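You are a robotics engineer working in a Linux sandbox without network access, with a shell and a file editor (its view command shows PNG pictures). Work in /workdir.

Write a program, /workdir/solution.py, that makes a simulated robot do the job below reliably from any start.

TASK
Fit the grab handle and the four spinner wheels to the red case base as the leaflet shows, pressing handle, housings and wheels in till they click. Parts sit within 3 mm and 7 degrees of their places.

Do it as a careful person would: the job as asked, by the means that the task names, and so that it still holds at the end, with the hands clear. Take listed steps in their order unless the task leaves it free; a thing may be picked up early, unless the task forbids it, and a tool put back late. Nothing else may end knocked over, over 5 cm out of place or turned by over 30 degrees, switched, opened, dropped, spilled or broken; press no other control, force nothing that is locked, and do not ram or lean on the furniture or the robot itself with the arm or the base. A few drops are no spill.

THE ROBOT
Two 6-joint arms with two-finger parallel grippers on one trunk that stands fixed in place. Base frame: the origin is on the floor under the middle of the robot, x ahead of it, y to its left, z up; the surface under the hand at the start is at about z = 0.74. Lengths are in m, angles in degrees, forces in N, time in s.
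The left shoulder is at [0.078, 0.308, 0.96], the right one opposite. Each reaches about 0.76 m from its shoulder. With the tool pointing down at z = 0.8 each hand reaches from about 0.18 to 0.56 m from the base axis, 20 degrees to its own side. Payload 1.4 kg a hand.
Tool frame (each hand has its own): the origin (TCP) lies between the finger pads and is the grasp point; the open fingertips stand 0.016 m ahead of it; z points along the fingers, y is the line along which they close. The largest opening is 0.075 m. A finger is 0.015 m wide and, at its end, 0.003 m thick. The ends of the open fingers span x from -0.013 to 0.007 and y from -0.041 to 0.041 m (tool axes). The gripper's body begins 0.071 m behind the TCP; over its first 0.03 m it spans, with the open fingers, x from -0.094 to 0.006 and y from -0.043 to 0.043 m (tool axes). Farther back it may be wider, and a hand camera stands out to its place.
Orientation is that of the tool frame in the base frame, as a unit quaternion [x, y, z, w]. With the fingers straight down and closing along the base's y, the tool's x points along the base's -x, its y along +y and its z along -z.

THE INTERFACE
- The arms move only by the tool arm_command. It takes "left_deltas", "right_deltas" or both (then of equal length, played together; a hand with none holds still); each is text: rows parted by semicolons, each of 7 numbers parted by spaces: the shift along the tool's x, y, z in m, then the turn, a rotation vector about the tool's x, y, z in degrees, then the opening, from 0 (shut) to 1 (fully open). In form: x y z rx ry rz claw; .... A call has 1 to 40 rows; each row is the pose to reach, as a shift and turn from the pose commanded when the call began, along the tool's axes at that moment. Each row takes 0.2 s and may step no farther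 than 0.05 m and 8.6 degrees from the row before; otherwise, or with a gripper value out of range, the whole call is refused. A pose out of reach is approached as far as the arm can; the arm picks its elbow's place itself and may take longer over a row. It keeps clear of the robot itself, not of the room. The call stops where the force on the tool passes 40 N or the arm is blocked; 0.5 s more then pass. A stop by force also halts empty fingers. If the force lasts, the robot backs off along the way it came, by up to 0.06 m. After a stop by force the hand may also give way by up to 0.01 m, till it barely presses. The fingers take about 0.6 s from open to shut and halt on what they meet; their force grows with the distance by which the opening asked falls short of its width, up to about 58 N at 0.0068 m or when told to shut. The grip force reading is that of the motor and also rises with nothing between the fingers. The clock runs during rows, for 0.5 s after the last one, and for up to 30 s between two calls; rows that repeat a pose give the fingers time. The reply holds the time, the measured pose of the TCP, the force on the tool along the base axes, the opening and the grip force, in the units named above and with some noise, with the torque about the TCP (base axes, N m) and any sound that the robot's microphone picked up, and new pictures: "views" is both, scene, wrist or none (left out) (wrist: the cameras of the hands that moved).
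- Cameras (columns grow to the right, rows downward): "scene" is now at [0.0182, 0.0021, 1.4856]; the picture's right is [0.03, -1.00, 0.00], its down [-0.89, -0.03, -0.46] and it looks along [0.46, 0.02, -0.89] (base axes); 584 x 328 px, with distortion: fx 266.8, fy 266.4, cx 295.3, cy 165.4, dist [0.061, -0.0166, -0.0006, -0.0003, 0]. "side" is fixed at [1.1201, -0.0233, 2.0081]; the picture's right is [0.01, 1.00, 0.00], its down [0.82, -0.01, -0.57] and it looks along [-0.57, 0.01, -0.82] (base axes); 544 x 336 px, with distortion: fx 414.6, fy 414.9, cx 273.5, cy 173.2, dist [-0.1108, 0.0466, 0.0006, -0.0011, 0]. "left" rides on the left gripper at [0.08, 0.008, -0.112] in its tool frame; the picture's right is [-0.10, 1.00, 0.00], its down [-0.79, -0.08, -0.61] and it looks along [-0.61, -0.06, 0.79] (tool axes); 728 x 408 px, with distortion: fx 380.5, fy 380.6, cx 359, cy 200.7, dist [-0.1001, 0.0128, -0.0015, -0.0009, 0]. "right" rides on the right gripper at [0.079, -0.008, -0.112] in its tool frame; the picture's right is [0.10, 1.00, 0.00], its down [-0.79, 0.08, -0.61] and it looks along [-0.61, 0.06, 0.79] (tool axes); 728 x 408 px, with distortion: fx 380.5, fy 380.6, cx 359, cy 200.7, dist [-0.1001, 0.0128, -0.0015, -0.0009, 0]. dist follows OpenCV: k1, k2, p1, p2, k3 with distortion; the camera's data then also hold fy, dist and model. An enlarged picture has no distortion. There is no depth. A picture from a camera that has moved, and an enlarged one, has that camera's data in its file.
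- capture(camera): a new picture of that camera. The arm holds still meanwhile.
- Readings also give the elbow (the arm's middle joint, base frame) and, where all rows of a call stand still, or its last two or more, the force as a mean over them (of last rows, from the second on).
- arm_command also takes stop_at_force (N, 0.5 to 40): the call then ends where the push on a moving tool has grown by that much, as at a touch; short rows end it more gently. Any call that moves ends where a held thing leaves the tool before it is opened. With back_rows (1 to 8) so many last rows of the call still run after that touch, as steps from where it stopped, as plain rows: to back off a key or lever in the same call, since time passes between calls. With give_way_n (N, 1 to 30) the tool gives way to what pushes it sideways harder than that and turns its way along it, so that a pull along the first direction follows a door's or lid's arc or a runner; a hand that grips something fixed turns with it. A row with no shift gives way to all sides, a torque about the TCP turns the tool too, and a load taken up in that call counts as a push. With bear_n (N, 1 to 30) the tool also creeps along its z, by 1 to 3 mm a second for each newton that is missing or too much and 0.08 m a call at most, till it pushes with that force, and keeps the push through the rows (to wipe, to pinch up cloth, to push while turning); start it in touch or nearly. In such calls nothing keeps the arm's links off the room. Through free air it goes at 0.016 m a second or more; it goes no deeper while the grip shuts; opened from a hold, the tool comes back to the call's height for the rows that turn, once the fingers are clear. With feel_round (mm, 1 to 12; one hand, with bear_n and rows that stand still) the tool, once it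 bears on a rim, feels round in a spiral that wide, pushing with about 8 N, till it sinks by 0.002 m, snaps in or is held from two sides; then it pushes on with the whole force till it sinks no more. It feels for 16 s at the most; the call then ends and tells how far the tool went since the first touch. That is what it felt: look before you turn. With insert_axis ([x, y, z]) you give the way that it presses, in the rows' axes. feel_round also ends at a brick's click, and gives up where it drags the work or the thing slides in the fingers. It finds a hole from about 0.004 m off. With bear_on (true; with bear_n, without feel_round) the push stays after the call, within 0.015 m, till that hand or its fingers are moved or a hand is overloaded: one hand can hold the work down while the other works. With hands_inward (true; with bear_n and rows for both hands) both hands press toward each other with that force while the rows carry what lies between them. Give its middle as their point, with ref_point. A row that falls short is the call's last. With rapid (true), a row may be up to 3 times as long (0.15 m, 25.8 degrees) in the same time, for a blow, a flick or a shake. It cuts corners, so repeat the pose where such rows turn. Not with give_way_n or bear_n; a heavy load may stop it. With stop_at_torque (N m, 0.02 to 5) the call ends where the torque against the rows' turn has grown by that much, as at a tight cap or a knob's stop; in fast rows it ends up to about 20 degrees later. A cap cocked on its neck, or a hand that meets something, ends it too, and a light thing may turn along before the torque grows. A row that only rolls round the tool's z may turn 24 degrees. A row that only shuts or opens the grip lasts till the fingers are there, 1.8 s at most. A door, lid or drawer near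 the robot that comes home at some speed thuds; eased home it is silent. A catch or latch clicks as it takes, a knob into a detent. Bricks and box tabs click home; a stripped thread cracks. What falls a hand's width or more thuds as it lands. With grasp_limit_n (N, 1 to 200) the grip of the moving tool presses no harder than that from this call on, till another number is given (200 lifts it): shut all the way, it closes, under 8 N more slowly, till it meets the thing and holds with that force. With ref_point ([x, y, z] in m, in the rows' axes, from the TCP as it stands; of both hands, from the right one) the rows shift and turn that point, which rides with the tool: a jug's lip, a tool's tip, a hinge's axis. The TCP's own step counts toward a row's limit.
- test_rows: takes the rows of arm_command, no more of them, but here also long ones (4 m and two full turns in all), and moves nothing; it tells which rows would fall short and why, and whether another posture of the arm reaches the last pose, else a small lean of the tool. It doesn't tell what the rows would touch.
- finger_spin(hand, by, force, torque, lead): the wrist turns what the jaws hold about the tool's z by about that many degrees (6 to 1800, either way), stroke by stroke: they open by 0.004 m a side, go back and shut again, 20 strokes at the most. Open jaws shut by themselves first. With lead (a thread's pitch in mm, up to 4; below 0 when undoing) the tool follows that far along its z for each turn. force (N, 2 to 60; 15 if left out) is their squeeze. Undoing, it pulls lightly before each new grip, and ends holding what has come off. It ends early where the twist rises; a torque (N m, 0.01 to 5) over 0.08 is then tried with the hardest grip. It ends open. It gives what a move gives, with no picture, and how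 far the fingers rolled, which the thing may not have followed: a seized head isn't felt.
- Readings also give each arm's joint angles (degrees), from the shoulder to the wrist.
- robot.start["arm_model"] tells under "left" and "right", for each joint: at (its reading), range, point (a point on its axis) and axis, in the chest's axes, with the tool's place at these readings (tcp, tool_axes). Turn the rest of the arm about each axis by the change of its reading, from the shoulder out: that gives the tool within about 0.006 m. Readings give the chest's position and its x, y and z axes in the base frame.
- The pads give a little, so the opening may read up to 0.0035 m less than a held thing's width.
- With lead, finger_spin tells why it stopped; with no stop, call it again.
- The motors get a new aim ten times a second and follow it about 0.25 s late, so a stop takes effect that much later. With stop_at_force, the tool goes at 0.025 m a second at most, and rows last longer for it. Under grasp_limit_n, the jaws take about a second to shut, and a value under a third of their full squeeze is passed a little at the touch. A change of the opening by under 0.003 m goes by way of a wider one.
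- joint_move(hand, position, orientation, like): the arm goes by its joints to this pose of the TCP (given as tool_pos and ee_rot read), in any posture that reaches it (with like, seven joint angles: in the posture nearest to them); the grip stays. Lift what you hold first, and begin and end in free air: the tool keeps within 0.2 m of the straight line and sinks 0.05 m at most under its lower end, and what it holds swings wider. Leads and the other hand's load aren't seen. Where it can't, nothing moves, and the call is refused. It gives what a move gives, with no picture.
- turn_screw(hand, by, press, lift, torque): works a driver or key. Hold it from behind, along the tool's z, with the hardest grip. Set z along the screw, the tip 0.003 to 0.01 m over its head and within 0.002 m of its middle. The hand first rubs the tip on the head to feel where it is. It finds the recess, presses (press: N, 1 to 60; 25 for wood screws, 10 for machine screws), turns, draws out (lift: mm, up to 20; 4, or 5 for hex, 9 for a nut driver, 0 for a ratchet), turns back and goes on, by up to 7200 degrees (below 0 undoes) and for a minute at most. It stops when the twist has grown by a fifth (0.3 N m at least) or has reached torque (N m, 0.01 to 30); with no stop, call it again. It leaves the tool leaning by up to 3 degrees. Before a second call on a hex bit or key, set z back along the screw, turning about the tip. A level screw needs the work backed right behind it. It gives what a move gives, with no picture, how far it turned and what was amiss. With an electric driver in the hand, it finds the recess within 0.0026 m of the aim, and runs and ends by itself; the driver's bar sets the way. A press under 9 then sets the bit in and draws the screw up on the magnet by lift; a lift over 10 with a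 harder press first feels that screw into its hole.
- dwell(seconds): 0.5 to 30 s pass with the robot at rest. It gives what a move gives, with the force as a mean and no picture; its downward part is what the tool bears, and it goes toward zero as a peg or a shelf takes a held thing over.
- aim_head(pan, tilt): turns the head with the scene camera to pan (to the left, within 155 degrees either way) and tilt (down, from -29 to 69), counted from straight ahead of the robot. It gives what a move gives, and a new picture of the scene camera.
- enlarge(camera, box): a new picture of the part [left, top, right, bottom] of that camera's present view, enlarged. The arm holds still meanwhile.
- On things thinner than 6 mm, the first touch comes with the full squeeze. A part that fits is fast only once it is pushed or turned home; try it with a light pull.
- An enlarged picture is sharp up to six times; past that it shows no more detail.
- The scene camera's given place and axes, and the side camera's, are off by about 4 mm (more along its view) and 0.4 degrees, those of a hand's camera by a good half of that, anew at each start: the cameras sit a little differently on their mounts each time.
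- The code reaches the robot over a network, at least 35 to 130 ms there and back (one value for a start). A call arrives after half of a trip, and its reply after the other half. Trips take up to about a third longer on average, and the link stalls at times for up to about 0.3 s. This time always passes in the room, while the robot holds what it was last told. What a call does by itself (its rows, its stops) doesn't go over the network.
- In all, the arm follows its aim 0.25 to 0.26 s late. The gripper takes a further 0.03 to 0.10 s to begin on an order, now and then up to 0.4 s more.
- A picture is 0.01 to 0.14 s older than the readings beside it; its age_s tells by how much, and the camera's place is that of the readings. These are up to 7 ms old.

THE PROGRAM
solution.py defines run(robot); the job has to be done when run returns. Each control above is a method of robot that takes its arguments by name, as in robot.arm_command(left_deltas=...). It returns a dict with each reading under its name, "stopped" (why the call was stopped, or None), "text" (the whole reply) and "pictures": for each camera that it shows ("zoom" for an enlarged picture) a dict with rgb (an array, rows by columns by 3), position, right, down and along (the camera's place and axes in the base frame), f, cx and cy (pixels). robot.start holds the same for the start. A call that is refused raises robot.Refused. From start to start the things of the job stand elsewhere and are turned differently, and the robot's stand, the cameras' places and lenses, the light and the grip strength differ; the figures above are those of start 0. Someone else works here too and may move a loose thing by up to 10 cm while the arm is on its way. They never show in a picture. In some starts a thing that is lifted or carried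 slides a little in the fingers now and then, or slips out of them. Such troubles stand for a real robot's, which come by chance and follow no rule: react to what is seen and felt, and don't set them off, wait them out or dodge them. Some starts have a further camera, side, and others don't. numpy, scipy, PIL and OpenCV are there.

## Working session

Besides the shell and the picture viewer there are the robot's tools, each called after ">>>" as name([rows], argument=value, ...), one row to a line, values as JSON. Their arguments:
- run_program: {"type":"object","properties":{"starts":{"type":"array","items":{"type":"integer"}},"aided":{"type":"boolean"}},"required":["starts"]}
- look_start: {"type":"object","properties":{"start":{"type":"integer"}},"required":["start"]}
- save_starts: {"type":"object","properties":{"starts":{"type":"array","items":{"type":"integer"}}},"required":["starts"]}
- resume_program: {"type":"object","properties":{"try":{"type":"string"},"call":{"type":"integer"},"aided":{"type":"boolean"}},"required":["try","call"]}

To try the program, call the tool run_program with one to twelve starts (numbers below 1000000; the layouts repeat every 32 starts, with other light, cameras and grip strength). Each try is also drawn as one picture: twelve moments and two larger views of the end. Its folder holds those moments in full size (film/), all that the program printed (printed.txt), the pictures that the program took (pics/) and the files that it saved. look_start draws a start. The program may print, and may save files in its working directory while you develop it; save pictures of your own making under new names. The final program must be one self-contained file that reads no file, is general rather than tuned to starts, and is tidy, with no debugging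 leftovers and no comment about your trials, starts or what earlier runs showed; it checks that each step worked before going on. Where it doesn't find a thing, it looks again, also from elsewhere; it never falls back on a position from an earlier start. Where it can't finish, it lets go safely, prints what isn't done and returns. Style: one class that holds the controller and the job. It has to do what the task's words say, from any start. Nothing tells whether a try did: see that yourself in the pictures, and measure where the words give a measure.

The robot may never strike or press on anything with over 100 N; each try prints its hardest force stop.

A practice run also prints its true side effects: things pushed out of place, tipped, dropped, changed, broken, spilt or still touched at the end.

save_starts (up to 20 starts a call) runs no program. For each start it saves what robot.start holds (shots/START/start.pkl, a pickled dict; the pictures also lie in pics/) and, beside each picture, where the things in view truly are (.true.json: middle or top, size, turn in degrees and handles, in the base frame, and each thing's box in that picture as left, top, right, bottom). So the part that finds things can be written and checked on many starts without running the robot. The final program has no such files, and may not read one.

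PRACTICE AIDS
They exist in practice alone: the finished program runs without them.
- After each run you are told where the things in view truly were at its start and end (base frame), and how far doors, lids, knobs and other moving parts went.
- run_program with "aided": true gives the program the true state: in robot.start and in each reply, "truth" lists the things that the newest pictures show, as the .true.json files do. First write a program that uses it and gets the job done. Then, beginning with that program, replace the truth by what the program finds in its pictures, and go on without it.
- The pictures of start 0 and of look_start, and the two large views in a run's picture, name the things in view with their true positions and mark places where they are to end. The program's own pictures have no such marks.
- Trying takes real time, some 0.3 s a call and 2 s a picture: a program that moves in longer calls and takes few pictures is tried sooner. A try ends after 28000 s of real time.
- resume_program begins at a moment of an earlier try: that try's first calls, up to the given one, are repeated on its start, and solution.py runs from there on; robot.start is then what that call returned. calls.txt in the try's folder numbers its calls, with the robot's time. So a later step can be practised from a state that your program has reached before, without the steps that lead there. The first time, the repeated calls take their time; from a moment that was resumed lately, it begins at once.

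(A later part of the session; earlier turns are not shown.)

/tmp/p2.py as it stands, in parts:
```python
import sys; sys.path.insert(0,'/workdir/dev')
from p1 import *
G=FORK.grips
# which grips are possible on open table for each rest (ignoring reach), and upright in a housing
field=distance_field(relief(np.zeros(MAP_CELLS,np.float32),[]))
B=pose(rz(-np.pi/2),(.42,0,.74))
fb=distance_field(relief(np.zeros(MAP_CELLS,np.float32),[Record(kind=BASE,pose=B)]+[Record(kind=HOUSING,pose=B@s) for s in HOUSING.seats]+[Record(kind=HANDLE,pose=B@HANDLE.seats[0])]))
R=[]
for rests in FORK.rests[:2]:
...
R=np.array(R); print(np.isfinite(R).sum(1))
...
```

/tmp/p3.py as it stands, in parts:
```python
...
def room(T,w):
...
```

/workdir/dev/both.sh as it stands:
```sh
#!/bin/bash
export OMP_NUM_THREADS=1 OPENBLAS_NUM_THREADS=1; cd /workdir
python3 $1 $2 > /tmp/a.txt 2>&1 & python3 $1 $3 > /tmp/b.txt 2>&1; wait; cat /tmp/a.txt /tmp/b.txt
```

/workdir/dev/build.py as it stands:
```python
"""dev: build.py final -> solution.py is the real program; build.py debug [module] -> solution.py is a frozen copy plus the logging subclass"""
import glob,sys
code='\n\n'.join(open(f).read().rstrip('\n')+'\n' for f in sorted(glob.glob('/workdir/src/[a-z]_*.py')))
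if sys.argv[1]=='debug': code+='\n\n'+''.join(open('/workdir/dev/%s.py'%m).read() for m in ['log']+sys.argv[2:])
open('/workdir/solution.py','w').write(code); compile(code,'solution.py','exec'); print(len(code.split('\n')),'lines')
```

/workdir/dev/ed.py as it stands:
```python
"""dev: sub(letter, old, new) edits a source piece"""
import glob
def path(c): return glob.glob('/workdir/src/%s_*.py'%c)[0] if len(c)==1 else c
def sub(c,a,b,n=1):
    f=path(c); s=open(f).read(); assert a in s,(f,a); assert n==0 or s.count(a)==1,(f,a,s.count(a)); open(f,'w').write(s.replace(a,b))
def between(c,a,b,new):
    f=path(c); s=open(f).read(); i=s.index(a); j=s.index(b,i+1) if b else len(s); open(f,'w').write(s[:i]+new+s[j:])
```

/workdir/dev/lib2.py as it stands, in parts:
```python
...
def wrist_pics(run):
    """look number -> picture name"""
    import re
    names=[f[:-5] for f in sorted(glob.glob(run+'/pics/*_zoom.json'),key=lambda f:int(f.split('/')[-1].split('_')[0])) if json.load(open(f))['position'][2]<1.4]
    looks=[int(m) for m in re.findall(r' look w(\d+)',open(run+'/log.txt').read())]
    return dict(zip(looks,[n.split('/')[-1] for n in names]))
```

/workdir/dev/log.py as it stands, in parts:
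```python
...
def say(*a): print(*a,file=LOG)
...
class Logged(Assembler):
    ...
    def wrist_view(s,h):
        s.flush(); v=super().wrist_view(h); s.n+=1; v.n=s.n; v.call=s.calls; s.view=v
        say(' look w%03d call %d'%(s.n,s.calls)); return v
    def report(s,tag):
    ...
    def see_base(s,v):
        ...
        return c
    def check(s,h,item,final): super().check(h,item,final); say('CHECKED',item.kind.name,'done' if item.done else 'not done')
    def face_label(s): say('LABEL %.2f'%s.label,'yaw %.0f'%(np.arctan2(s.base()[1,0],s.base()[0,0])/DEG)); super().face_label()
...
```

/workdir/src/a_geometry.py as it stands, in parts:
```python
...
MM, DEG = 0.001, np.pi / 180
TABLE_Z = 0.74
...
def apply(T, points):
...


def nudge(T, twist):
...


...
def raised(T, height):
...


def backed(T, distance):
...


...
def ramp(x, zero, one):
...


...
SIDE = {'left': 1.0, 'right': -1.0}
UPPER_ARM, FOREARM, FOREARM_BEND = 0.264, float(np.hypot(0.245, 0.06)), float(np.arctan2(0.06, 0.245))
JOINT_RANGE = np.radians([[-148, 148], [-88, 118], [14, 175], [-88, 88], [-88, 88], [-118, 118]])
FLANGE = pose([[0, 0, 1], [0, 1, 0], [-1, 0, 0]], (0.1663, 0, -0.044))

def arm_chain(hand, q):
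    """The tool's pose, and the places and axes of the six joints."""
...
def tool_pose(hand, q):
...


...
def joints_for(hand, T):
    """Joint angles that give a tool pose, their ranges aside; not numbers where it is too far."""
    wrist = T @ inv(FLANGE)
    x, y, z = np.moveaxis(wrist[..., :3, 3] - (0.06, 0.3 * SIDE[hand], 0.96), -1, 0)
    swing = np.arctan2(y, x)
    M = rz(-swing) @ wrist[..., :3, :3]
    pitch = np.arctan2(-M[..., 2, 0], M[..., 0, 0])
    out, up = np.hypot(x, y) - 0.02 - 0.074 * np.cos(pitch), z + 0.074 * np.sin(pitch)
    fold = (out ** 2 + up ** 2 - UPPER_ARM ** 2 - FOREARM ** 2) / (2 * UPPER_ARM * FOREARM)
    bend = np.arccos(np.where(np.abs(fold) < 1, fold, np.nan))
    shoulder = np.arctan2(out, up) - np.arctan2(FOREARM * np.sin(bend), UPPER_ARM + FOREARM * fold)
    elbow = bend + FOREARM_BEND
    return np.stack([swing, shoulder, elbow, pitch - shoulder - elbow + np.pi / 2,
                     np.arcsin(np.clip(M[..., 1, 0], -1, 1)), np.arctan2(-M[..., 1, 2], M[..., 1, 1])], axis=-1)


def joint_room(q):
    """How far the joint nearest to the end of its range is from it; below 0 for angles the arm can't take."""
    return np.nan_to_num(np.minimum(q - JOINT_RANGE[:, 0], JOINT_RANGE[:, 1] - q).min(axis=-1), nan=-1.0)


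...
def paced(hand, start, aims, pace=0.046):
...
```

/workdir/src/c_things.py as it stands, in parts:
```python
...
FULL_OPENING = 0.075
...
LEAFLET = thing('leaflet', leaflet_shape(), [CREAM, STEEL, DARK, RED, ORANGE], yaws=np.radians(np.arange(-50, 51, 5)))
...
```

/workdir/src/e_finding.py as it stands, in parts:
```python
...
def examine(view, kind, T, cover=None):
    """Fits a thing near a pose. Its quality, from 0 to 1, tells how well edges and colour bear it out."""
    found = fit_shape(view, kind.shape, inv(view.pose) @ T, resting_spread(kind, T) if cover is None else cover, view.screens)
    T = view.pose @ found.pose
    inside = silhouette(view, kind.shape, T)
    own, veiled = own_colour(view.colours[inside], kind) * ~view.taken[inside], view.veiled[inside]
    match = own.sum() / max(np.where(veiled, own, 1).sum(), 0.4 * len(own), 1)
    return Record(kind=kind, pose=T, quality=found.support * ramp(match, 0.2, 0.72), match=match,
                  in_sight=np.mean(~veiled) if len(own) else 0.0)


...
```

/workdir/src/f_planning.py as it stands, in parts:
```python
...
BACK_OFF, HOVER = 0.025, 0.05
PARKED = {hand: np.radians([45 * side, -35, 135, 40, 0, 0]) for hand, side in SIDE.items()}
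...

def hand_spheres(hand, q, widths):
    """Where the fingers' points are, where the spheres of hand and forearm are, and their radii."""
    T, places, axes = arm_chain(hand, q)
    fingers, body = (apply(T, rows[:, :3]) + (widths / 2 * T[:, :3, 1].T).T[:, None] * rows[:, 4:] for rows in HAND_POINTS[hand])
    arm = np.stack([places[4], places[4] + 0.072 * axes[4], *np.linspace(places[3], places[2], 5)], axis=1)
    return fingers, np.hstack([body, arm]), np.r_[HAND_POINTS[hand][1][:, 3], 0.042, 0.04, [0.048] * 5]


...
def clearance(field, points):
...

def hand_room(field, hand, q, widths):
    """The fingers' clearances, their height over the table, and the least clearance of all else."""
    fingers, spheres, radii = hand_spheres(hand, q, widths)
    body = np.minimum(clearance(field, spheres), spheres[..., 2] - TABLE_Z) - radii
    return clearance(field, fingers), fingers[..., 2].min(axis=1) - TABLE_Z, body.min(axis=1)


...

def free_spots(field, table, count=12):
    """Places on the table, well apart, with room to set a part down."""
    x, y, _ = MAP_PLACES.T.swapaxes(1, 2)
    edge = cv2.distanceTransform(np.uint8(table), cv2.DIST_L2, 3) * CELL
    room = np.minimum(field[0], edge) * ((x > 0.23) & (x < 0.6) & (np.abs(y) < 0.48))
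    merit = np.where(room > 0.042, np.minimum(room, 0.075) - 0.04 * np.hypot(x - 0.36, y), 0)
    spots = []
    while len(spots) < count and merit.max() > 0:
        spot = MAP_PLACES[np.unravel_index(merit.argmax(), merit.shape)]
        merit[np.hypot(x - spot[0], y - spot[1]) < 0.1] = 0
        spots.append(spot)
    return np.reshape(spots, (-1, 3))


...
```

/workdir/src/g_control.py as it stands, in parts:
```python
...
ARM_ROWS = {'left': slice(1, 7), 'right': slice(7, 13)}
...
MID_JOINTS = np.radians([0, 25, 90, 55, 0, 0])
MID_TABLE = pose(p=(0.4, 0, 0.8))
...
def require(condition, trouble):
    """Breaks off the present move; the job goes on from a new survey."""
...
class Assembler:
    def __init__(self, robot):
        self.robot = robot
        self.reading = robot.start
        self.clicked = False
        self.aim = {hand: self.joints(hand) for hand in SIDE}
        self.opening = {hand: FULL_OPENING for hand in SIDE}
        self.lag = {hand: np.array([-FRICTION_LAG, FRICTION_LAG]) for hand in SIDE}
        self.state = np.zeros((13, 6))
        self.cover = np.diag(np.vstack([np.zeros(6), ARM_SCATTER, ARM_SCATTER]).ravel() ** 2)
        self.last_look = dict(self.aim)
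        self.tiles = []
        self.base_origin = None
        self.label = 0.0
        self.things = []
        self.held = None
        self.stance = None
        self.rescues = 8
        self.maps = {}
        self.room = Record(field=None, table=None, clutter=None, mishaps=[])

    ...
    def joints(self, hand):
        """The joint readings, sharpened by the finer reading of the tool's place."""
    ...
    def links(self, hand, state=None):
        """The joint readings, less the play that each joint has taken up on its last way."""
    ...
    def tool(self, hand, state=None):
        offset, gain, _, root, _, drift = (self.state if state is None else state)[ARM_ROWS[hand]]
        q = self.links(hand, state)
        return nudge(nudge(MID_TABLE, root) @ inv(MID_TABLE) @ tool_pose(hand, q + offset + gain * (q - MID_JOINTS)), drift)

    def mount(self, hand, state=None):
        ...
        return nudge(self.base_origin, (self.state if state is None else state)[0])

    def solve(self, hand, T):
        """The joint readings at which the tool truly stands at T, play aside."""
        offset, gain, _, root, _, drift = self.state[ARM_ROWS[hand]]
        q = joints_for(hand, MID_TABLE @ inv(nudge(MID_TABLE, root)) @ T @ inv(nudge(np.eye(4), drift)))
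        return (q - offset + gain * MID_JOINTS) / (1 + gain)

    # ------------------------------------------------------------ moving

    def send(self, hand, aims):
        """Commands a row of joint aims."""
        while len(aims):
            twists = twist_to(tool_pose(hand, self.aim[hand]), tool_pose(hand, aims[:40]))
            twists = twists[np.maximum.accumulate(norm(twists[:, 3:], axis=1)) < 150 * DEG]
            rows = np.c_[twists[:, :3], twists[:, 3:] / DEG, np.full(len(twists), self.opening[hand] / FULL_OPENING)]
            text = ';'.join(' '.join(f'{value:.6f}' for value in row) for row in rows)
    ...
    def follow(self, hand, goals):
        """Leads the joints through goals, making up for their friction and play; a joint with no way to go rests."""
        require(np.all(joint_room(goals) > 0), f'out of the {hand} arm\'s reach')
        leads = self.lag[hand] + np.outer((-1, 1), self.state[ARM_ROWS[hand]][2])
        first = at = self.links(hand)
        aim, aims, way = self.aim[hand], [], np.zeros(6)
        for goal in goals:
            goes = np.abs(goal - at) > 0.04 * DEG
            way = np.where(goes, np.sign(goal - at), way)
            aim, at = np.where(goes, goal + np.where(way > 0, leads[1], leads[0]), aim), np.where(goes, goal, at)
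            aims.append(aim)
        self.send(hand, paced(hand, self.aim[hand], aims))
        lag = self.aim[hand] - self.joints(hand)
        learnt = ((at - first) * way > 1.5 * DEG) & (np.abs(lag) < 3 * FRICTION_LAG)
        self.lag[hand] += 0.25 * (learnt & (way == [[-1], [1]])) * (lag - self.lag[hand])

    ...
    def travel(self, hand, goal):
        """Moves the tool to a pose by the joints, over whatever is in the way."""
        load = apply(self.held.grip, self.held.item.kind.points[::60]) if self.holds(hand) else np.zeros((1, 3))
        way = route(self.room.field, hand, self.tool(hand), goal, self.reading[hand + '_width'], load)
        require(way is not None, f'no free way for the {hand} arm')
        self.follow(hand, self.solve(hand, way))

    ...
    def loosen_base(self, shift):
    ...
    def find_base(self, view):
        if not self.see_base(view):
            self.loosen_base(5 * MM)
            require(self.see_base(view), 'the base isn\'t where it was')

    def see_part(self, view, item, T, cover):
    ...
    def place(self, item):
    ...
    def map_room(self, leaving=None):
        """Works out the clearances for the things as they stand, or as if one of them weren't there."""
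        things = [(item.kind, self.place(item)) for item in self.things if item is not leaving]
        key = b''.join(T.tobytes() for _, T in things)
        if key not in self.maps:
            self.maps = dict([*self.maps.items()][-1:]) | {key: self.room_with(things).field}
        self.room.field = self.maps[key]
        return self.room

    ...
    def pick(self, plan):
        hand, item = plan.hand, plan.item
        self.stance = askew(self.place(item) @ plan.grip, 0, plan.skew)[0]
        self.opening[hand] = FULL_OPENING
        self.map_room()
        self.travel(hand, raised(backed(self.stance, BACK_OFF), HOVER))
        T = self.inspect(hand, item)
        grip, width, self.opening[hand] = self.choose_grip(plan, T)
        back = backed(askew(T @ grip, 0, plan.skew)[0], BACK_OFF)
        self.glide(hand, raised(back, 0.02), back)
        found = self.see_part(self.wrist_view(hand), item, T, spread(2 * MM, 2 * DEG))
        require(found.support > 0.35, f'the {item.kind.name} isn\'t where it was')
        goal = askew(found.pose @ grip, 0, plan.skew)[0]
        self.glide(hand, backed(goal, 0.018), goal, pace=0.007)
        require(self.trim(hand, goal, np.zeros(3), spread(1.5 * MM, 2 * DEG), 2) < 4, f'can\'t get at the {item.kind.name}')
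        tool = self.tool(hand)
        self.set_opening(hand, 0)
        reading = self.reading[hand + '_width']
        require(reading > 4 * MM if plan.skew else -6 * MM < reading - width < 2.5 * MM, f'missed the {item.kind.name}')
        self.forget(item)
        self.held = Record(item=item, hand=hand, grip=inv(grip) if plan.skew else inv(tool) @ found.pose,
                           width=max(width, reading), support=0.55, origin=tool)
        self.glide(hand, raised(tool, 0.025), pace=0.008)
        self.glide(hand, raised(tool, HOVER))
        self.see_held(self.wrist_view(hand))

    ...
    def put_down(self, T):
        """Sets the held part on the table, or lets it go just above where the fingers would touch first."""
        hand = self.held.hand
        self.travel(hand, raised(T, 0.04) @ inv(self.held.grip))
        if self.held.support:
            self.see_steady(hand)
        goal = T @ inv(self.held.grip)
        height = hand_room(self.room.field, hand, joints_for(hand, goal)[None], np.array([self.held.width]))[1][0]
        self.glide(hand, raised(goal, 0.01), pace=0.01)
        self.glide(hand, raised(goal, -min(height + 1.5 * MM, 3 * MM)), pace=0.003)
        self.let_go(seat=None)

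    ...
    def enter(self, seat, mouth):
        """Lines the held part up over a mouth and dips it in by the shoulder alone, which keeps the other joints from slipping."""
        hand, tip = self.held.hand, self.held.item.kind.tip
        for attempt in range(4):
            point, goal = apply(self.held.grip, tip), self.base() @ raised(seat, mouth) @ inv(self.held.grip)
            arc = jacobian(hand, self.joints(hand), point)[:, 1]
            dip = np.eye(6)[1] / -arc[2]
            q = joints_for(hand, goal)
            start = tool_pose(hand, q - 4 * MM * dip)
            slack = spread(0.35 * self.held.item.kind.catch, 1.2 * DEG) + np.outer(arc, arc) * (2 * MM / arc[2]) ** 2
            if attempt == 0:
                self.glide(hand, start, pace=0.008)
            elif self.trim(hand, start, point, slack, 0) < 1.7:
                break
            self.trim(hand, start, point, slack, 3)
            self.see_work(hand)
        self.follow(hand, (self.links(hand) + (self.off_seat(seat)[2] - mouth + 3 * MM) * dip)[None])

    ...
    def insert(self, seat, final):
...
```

```bash
cd /workdir && cp -r src /workdir/dev/src_013 && PYTHONPATH=dev python3 - <<'E'
from ed import *
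sub('a','''    """Joint angles that give a tool pose, their ranges aside; not numbers where it is too far."""''',
 '''    """Joint angles that give a tool pose, their ranges aside; where it is too far, the arm stretches toward it."""''')
sub('a','''    bend = np.arccos(np.where(np.abs(fold) < 1, fold, np.nan))
    shoulder = np.arctan2(out, up) - np.arctan2(FOREARM * np.sin(bend), UPPER_ARM + FOREARM * fold)
''','''    bend = np.arccos(np.clip(fold, -1, np.cos(STRETCHED - FOREARM_BEND)))
    shoulder = np.arctan2(out, up) - np.arctan2(FOREARM * np.sin(bend), UPPER_ARM + FOREARM * np.cos(bend))
''')
sub('a','''FLANGE = ''','''STRETCHED = 26 * DEG
FLANGE = ''')
sub('a','''    return np.nan_to_num(np.minimum(q - JOINT_RANGE[:, 0], JOINT_RANGE[:, 1] - q).min(axis=-1), nan=-1.0)''',
 '''    return np.minimum(q - JOINT_RANGE[:, 0], JOINT_RANGE[:, 1] - q).min(axis=-1)''')

sub('f','''def hand_spheres(hand, q, widths):
    """Where the fingers' points are, where the spheres of hand and forearm are, and their radii."""
    T, places, axes = arm_chain(hand, q)
''','''def hand_spheres(hand, q, widths, root=np.eye(4)):
    """Where the fingers' points are, where the spheres of hand and forearm are, and their radii."""
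    T, places, axes = arm_chain(hand, q)
    T = root @ T
''')
sub('f','''    return fingers, np.hstack([body, arm]), np.r_''','''    return fingers, np.hstack([body, apply(root, arm)]), np.r_''')
between('f','def hand_room(','def free_spots','''def posture(room, hand, T):
    return joints_for(hand, inv(room.roots[hand]) @ T)


def hand_room(room, hand, q, widths):
    """The fingers' clearances, their height over the table, and the least clearance of all else."""
    fingers, spheres, radii = hand_spheres(hand, q, widths, room.roots[hand])
    body = np.minimum(clearance(room.field, spheres), spheres[..., 2] - TABLE_Z) - radii
    return clearance(room.field, fingers), fingers[..., 2].min(axis=1) - TABLE_Z, body.min(axis=1)


def stance_risks(room, hand, poses, widths):
    """How risky it is to bring the tool to each pose and away again; infinite where it can't be done."""
    risks = np.full(len(poses), np.inf)
    tilt = np.arccos(np.clip(-poses[:, 2, 2], -1, 1))
    upright = np.flatnonzero((tilt < 80 * DEG) & (poses[:, 1, 3] * SIDE[hand] > -0.27))
    for use in np.array_split(upright, len(upright) // 4000 + 1):
        back = backed(poses[use], BACK_OFF)
        q = posture(room, hand, np.array([poses[use], back, raised(poses[use], 0.035), raised(back, HOVER)]))
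        slack = np.minimum(joint_room(q), 85 * DEG - np.abs(q[..., 4])).min(axis=0)
        elbow = q[:3, :, 2].min(axis=0)
        keep = (slack > 7 * DEG) & (elbow > STRETCHED + 2 * DEG)
        use, slack, elbow, q = use[keep], slack[keep], elbow[keep], q[:, keep]
        fingers, height, body = hand_room(room, hand, q[0], widths[use])
        fingers_back, _, body_back = hand_room(room, hand, q[1], widths[use])
        fingers, body = np.minimum(fingers, fingers_back), np.minimum(body, body_back)
        touching = np.sum(fingers == 0, axis=1)
        risk = (5 * ramp(fingers.min(axis=1), 8 * MM, 0) ** 2 + 1.5 * touching + 8 * ramp(height, 4 * MM, -4 * MM) ** 2
                + 8 * ramp(body, 16 * MM, 0) ** 2 + 3 * ramp(slack, 20 * DEG, 4 * DEG) ** 2
                + 10 * ramp(elbow, 62 * DEG, STRETCHED) ** 2
                + (tilt[use] / (45 * DEG)) ** 2 + 3 * ramp(tilt[use], 55 * DEG, 80 * DEG))
        for mishap in room.mishaps:
            risk += 3 * np.exp(-np.sum(((poses[use] - mishap)[:, :3] / (0.6, 0.6, 0.6, 0.03)) ** 2, axis=(1, 2)))
        risks[use] = np.where((touching < 9) & (height > -4 * MM) & (body > 2 * MM), risk, np.inf)
    return risks


def route(room, hand, start, goal, width, load):
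    """Postures from start to goal: the shortest way by the joints that keeps hand and load (points) well clear."""
    best, least = None, np.inf
    for first, last, detour in product((0, 0.04, 0.09, 0.16), (0, 0.04, 0.09, 0.16), (False, True)):
        stops = posture(room, hand, np.array([start, raised(start, first), raised(goal, last), goal]))
        stops = np.clip(np.insert(stops, 2, PARKED[hand], axis=0) if detour else stops, *JOINT_RANGE.T)
        q = paced(hand, stops[0], stops[np.r_[False, norm(np.diff(stops[:-1], axis=0), axis=1) > 1e-6, True]], 0.04)
        fine = paced(hand, stops[0], q, 0.015)
        fingers, height, body = hand_room(room, hand, fine, np.full(len(fine), width))
        carried = apply(room.roots[hand] @ tool_pose(hand, fine), load)
        carried = np.minimum(clearance(room.field, carried), carried[..., 2] - TABLE_Z)
        gaps = np.min([fingers.min(axis=1), height, body, carried.min(axis=1)], axis=0)
        cost = len(q) + 20 * np.sum(ramp(gaps, 0.035, 0) ** 3)
        if cost < least and gaps.min() >= min(4 * MM, gaps[0], gaps[-1]):
            best, least = q, cost
    return best


''')
sub('g','''        offset, gain, _, root, _, drift = (self.state if state is None else state)[ARM_ROWS[hand]]
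        q = self.links(hand, state)
        return nudge(nudge(MID_TABLE, root) @ inv(MID_TABLE) @ tool_pose(hand, q + offset + gain * (q - MID_JOINTS)), drift)
''','''        offset, gain, *_, drift = (self.state if state is None else state)[ARM_ROWS[hand]]
        q = self.links(hand, state)
        return nudge(self.root(hand, state) @ tool_pose(hand, q + offset + gain * (q - MID_JOINTS)), drift)

    def root(self, hand, state=None):
        return nudge(MID_TABLE, (self.state if state is None else state)[ARM_ROWS[hand]][3]) @ inv(MID_TABLE)
''')
between('g','    def solve(self','    # ------------------------------------------------------------ moving','''    def readings_at(self, hand, q):
        """What the joints read, play aside, when they truly stand at some angles."""
        offset, gain = self.state[ARM_ROWS[hand]][:2]
        return (q - offset + gain * MID_JOINTS) / (1 + gain)

    def solve(self, hand, T):
        """The joint readings at which the tool truly stands at T."""
        drift = nudge(np.eye(4), self.state[ARM_ROWS[hand]][5])
        return self.readings_at(hand, joints_for(hand, inv(self.root(hand)) @ T @ inv(drift)))

''')
sub('g','''        require(np.all(joint_room(goals) > 0), f'out of the {hand} arm\\'s reach')
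''','')
sub('g','''        for goal in goals:
''','''        for goal in np.clip(goals, *JOINT_RANGE.T):
''')
sub('g','''        way = route(self.room.field, hand,''','''        way = route(self.map_room(), hand,''')
sub('g','''        self.follow(hand, self.solve(hand, way))''','''        self.follow(hand, self.readings_at(hand, way))''')
sub('g','''        self.room.field = self.maps[key]
''','''        self.room.field, self.room.roots = self.maps[key], {hand: self.root(hand) for hand in SIDE}
''')
sub('g','self.room = Record(field=None, table=None,','self.room = Record(field=None, roots=None, table=None,')
sub('g','''        height = hand_room(self.room.field, hand, joints_for(hand, goal)[None], np.array([self.held.width]))[1][0]''',
'''        height = hand_room(self.room, hand, posture(self.room, hand, goal[None]), np.array([self.held.width]))[1][0]''')
sub('g','''        self.opening[hand] = FULL_OPENING
        self.map_room()
        self.travel(''','''        self.opening[hand] = FULL_OPENING
        self.travel(''')
sub('g','''            q = joints_for(hand, goal)
            start = tool_pose(hand, q - 4 * MM * dip)
''','''            start = self.root(hand) @ tool_pose(hand, joints_for(hand, inv(self.root(hand)) @ goal) - 4 * MM * dip)
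''')
sub('g','''        if not self.see_base(view):
            self.loosen_base(5 * MM)
            require(self.see_base(view), 'the base isn\\'t where it was')
''','''        """Fits the base; if need be, with more doubt about the arm's joints and the base's place."""
        offsets = np.arange(6) + 6 * ARM_ROWS[view.hand].start
        for doubt in (1, 2):
            if self.see_base(view):
                return
            self.cover[offsets, offsets] += (0.4 * doubt * DEG) ** 2
            self.loosen_base(3 * doubt * MM)
        require(self.see_base(view), 'the base isn\\'t where it was')
''')
sub('e','''    return Record(kind=kind, pose=T, quality=found.support * ramp(match, 0.2, 0.72), match=match,''',
'''    match *= kind is LEAFLET or view.table[inside].sum() > 0.7 * len(own)
    return Record(kind=kind, pose=T, quality=found.support * ramp(match, 0.2, 0.72), match=match,''')
sub('dev/log.py','''        say(' look w%03d call %d'%(s.n,s.calls)); return v''','''        say(' look w%03d call %d'%(s.n,s.calls),h,np.rint(s.joints(h)/DEG).astype(int)); return v''')
E
grep -n "\.match\|match=" src/*.py; dev/both.sh dev/p2.py "0 3 4 6 7 9" "11 12 13 14 15"
```

```text
src/e_finding.py:143:        _, score, _, place = cv2.minMaxLoc(cv2.matchTemplate(area, stamp, cv2.TM_CCORR))
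src/e_finding.py:166:    return Record(kind=kind, pose=T, quality=found.support * ramp(match, 0.2, 0.72), match=match,
0 worst 4.8 37s fol w13 2/0 t35/30>hou; fol w13 0/0 t15/15; fol w13 3/2 t8/60; fol w13 0/0 t20/22>tab; fol w13 0/1 t23/45; foFl w10 1/0 t23/21>tab; foFr w24 5/2 t45/60
3 worst 5.7 37s har w22 6/2 t1/0; fol w13 1/1 t36/30>hou; fol w13 0/0 t15/15; fol w13 0/2 t9/60>hou; for w13 0/0 t15/15; fol w29 0/0 t14/15>tab; fol w13 1/0 t38/30; foFl w24 5/1 t16/15>tab; foFr w24 4/2 t45/60
4 worst 8.2 33s RESC[ 0.6  -0.04] whr w12 1/0 t39/0>tab; RESC[0.62 0.12] fol w29 2/1 t43/40>tab; hol w54 1/5 t44/45; fol w13 1/0 t39/30>hou; fol w13 0/0 t30/30; fol w13 0/2 t8/60; fol w13 5/0 t37/30; fol w29 1/0 t16/26>tab; for w13 0/1 t23/45; whr w38 0/8 t0/60
6 worst 45.9 35s RESC[0.68 0.13] fol w29 sk20 46/5 t29/29>tab; hol w54 1/7 t46/45; fol w13 0/1 t23/45; fol w13 0/1 t23/45; fol w13 2/2 t25/45>hou; for w13 1/1 t45/45; foFl w10 3/4 t61/37>tab; fol w13 0/1 t23/45; whr w50 1/1 t47/45>tab
7 worst 17.3 41s RESC[0.24 0.13] fol w29 6/0 t6/7>tab; har w22 sk-35 17/1 t45/45; fol w13 1/1 t33/45>hou; fol w13 0/0 t15/15; for w13 0/2 t8/60>hou; for w13 0/0 t15/15; foFl w10 1/0 t28/29>tab; foFr w24 4/3 t45/60; foFl w10 3/0 t29/30>tab; foFl w24 1/6 t30/75
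9 worst 99.0 37s fol w13 0/1 t20/45; fol w13 1/0 t36/30; fol w13 0/2 t8/60>hou; fol w24 0/0 t30/30; foFl w10 1/2 t46/47>tab; foFl w24 1/5 t30/75>hou; for w13 1/1 t45/45; whr w50 1/1 t45/45>tab; STUCK twin wheel [([0.74, -0.12], 92)]
11 worst 8.3 50s hol w54 8/1 t15/15; for w13 6/1 t24/45>hou; for w13 0/0 t15/15; fol w13 2/6 t6/75>hou; fol w13 0/0 t0/0; fol w29 1/0 t13/16>tab; fol w13 0/1 t23/45>hou; fol w13 0/0 t0/0; foFl w10 0/0 t1/0>tab; foFl w24 4/3 t45/60>hou; fol w13 0/0 t0/0
12 worst 5.2 46s RESC[ 0.62 -0.04] whr w38 1/0 t41/0>tab; RESC[0.63 0.07] fol w29 3/2 t28/28>tab; fol w13 1/0 t39/30>hou; fol w13 0/0 t15/15; for w13 0/1 t23/45; fol w13 0/5 t8/75; foFl w10 0/2 t21/21>tab; foFl w24 4/2 t45/60; whr w12 2/0 t56/0>tab
13 worst 12.5 47s RESC[0.56 0.08] fol w13 1/0 t23/23>tab; for w13 0/2 t8/60; foFl w24 3/3 t44/60; foFl w10 1/1 t44/44>tab; foFr w24 4/2 t45/60; fol w29 12/7 t44/43>tab; fol w13 1/0 t38/30; whr w50 1/4 t44/45>tab
14 worst 3.5 33s fol w13 0/2 t24/45; fol w10 0/0 t20/22>tab; fol w13 0/2 t23/45; foFl w24 3/2 t43/60>hou; for w13 0/0 t15/15; foFl w10 3/4 t61/37>tab; fol w13 0/1 t23/45
15 worst 5.8 19s hol w54 6/3 t14/15; fol w13 0/1 t22/45>hou; for w13 0/1 t30/30; fol w13 0/3 t5/60>hou; fol w24 0/0 t15/15; fol w13 1/1 t39/37>tab; fol w13 0/1 t23/45>hou; fol w13 0/0 t0/0
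```

```bash
cd /workdir && PYTHONPATH=dev python3 - <<'E'
from ed import *
sub('e',''', match=match,
                  in_sight=''',''',
                  in_sight=''')
E
python3 dev/build.py debug && (nohup sh -c 'for i in $(seq 1 100); do free -m | sed -n 2p; sleep 20; done' > /tmp/mem.txt 2>&1 &) ; cat > dev/brief.py <<'E'
"""dev: brief.py run [starts] - one line for each move of a logged run"""
import sys,glob,re
for d in sorted(glob.glob('/workdir/runs/%s_start*'%sys.argv[1]),key=lambda d:int(d.split('start')[1])):
    if sys.argv[2:] and d.split('start')[1] not in sys.argv[2:]: continue
    out=[]
    for l in open(d+'/log.txt'):
        m=re.match(r'PLAN( RESCUE)? skew (\S+) \w+ (\w+) (\w)\w+ \((\S+) (\S+) \S+\) up (\d+) risk (\S+) tilt (\d+)',l)
        if m: out.append('| %s%s%s %s%s r%.0f'%('R' if m[1] else '',m[3][:2],m[4],'sk%s '%m[2] if m[2]!='0' else '','(%.2f,%.2f)'%(float(m[5]),float(m[6])) if float(m[8])>8 else '',float(m[8])))
        m=re.match(r'   grip w(\d+)',l)
        if m: out.append('w'+m[1])
        m=re.match(r'STATION .*\) (\w+) (\w+) onward (\S+) tilt (\d+)',l)
        if m: out.append(('>tab' if m[1]=='table' else '>hou' if m[2]=='relay' else '>')+m[4])
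        if l.startswith('CHECKED') and 'not done' not in l: out.append('ok')
        m=re.match(r'SETBACK call (\d+) \S+ (.*)',l)
        if m: out.append('!!%s %s'%(m[1],m[2][:70]))
        if l.startswith('END'): out.append(l.strip())
    print(d.split('/')[-1],' '.join(out).replace('  ',' '),'\n')
E
```

```text
1824 lines
```

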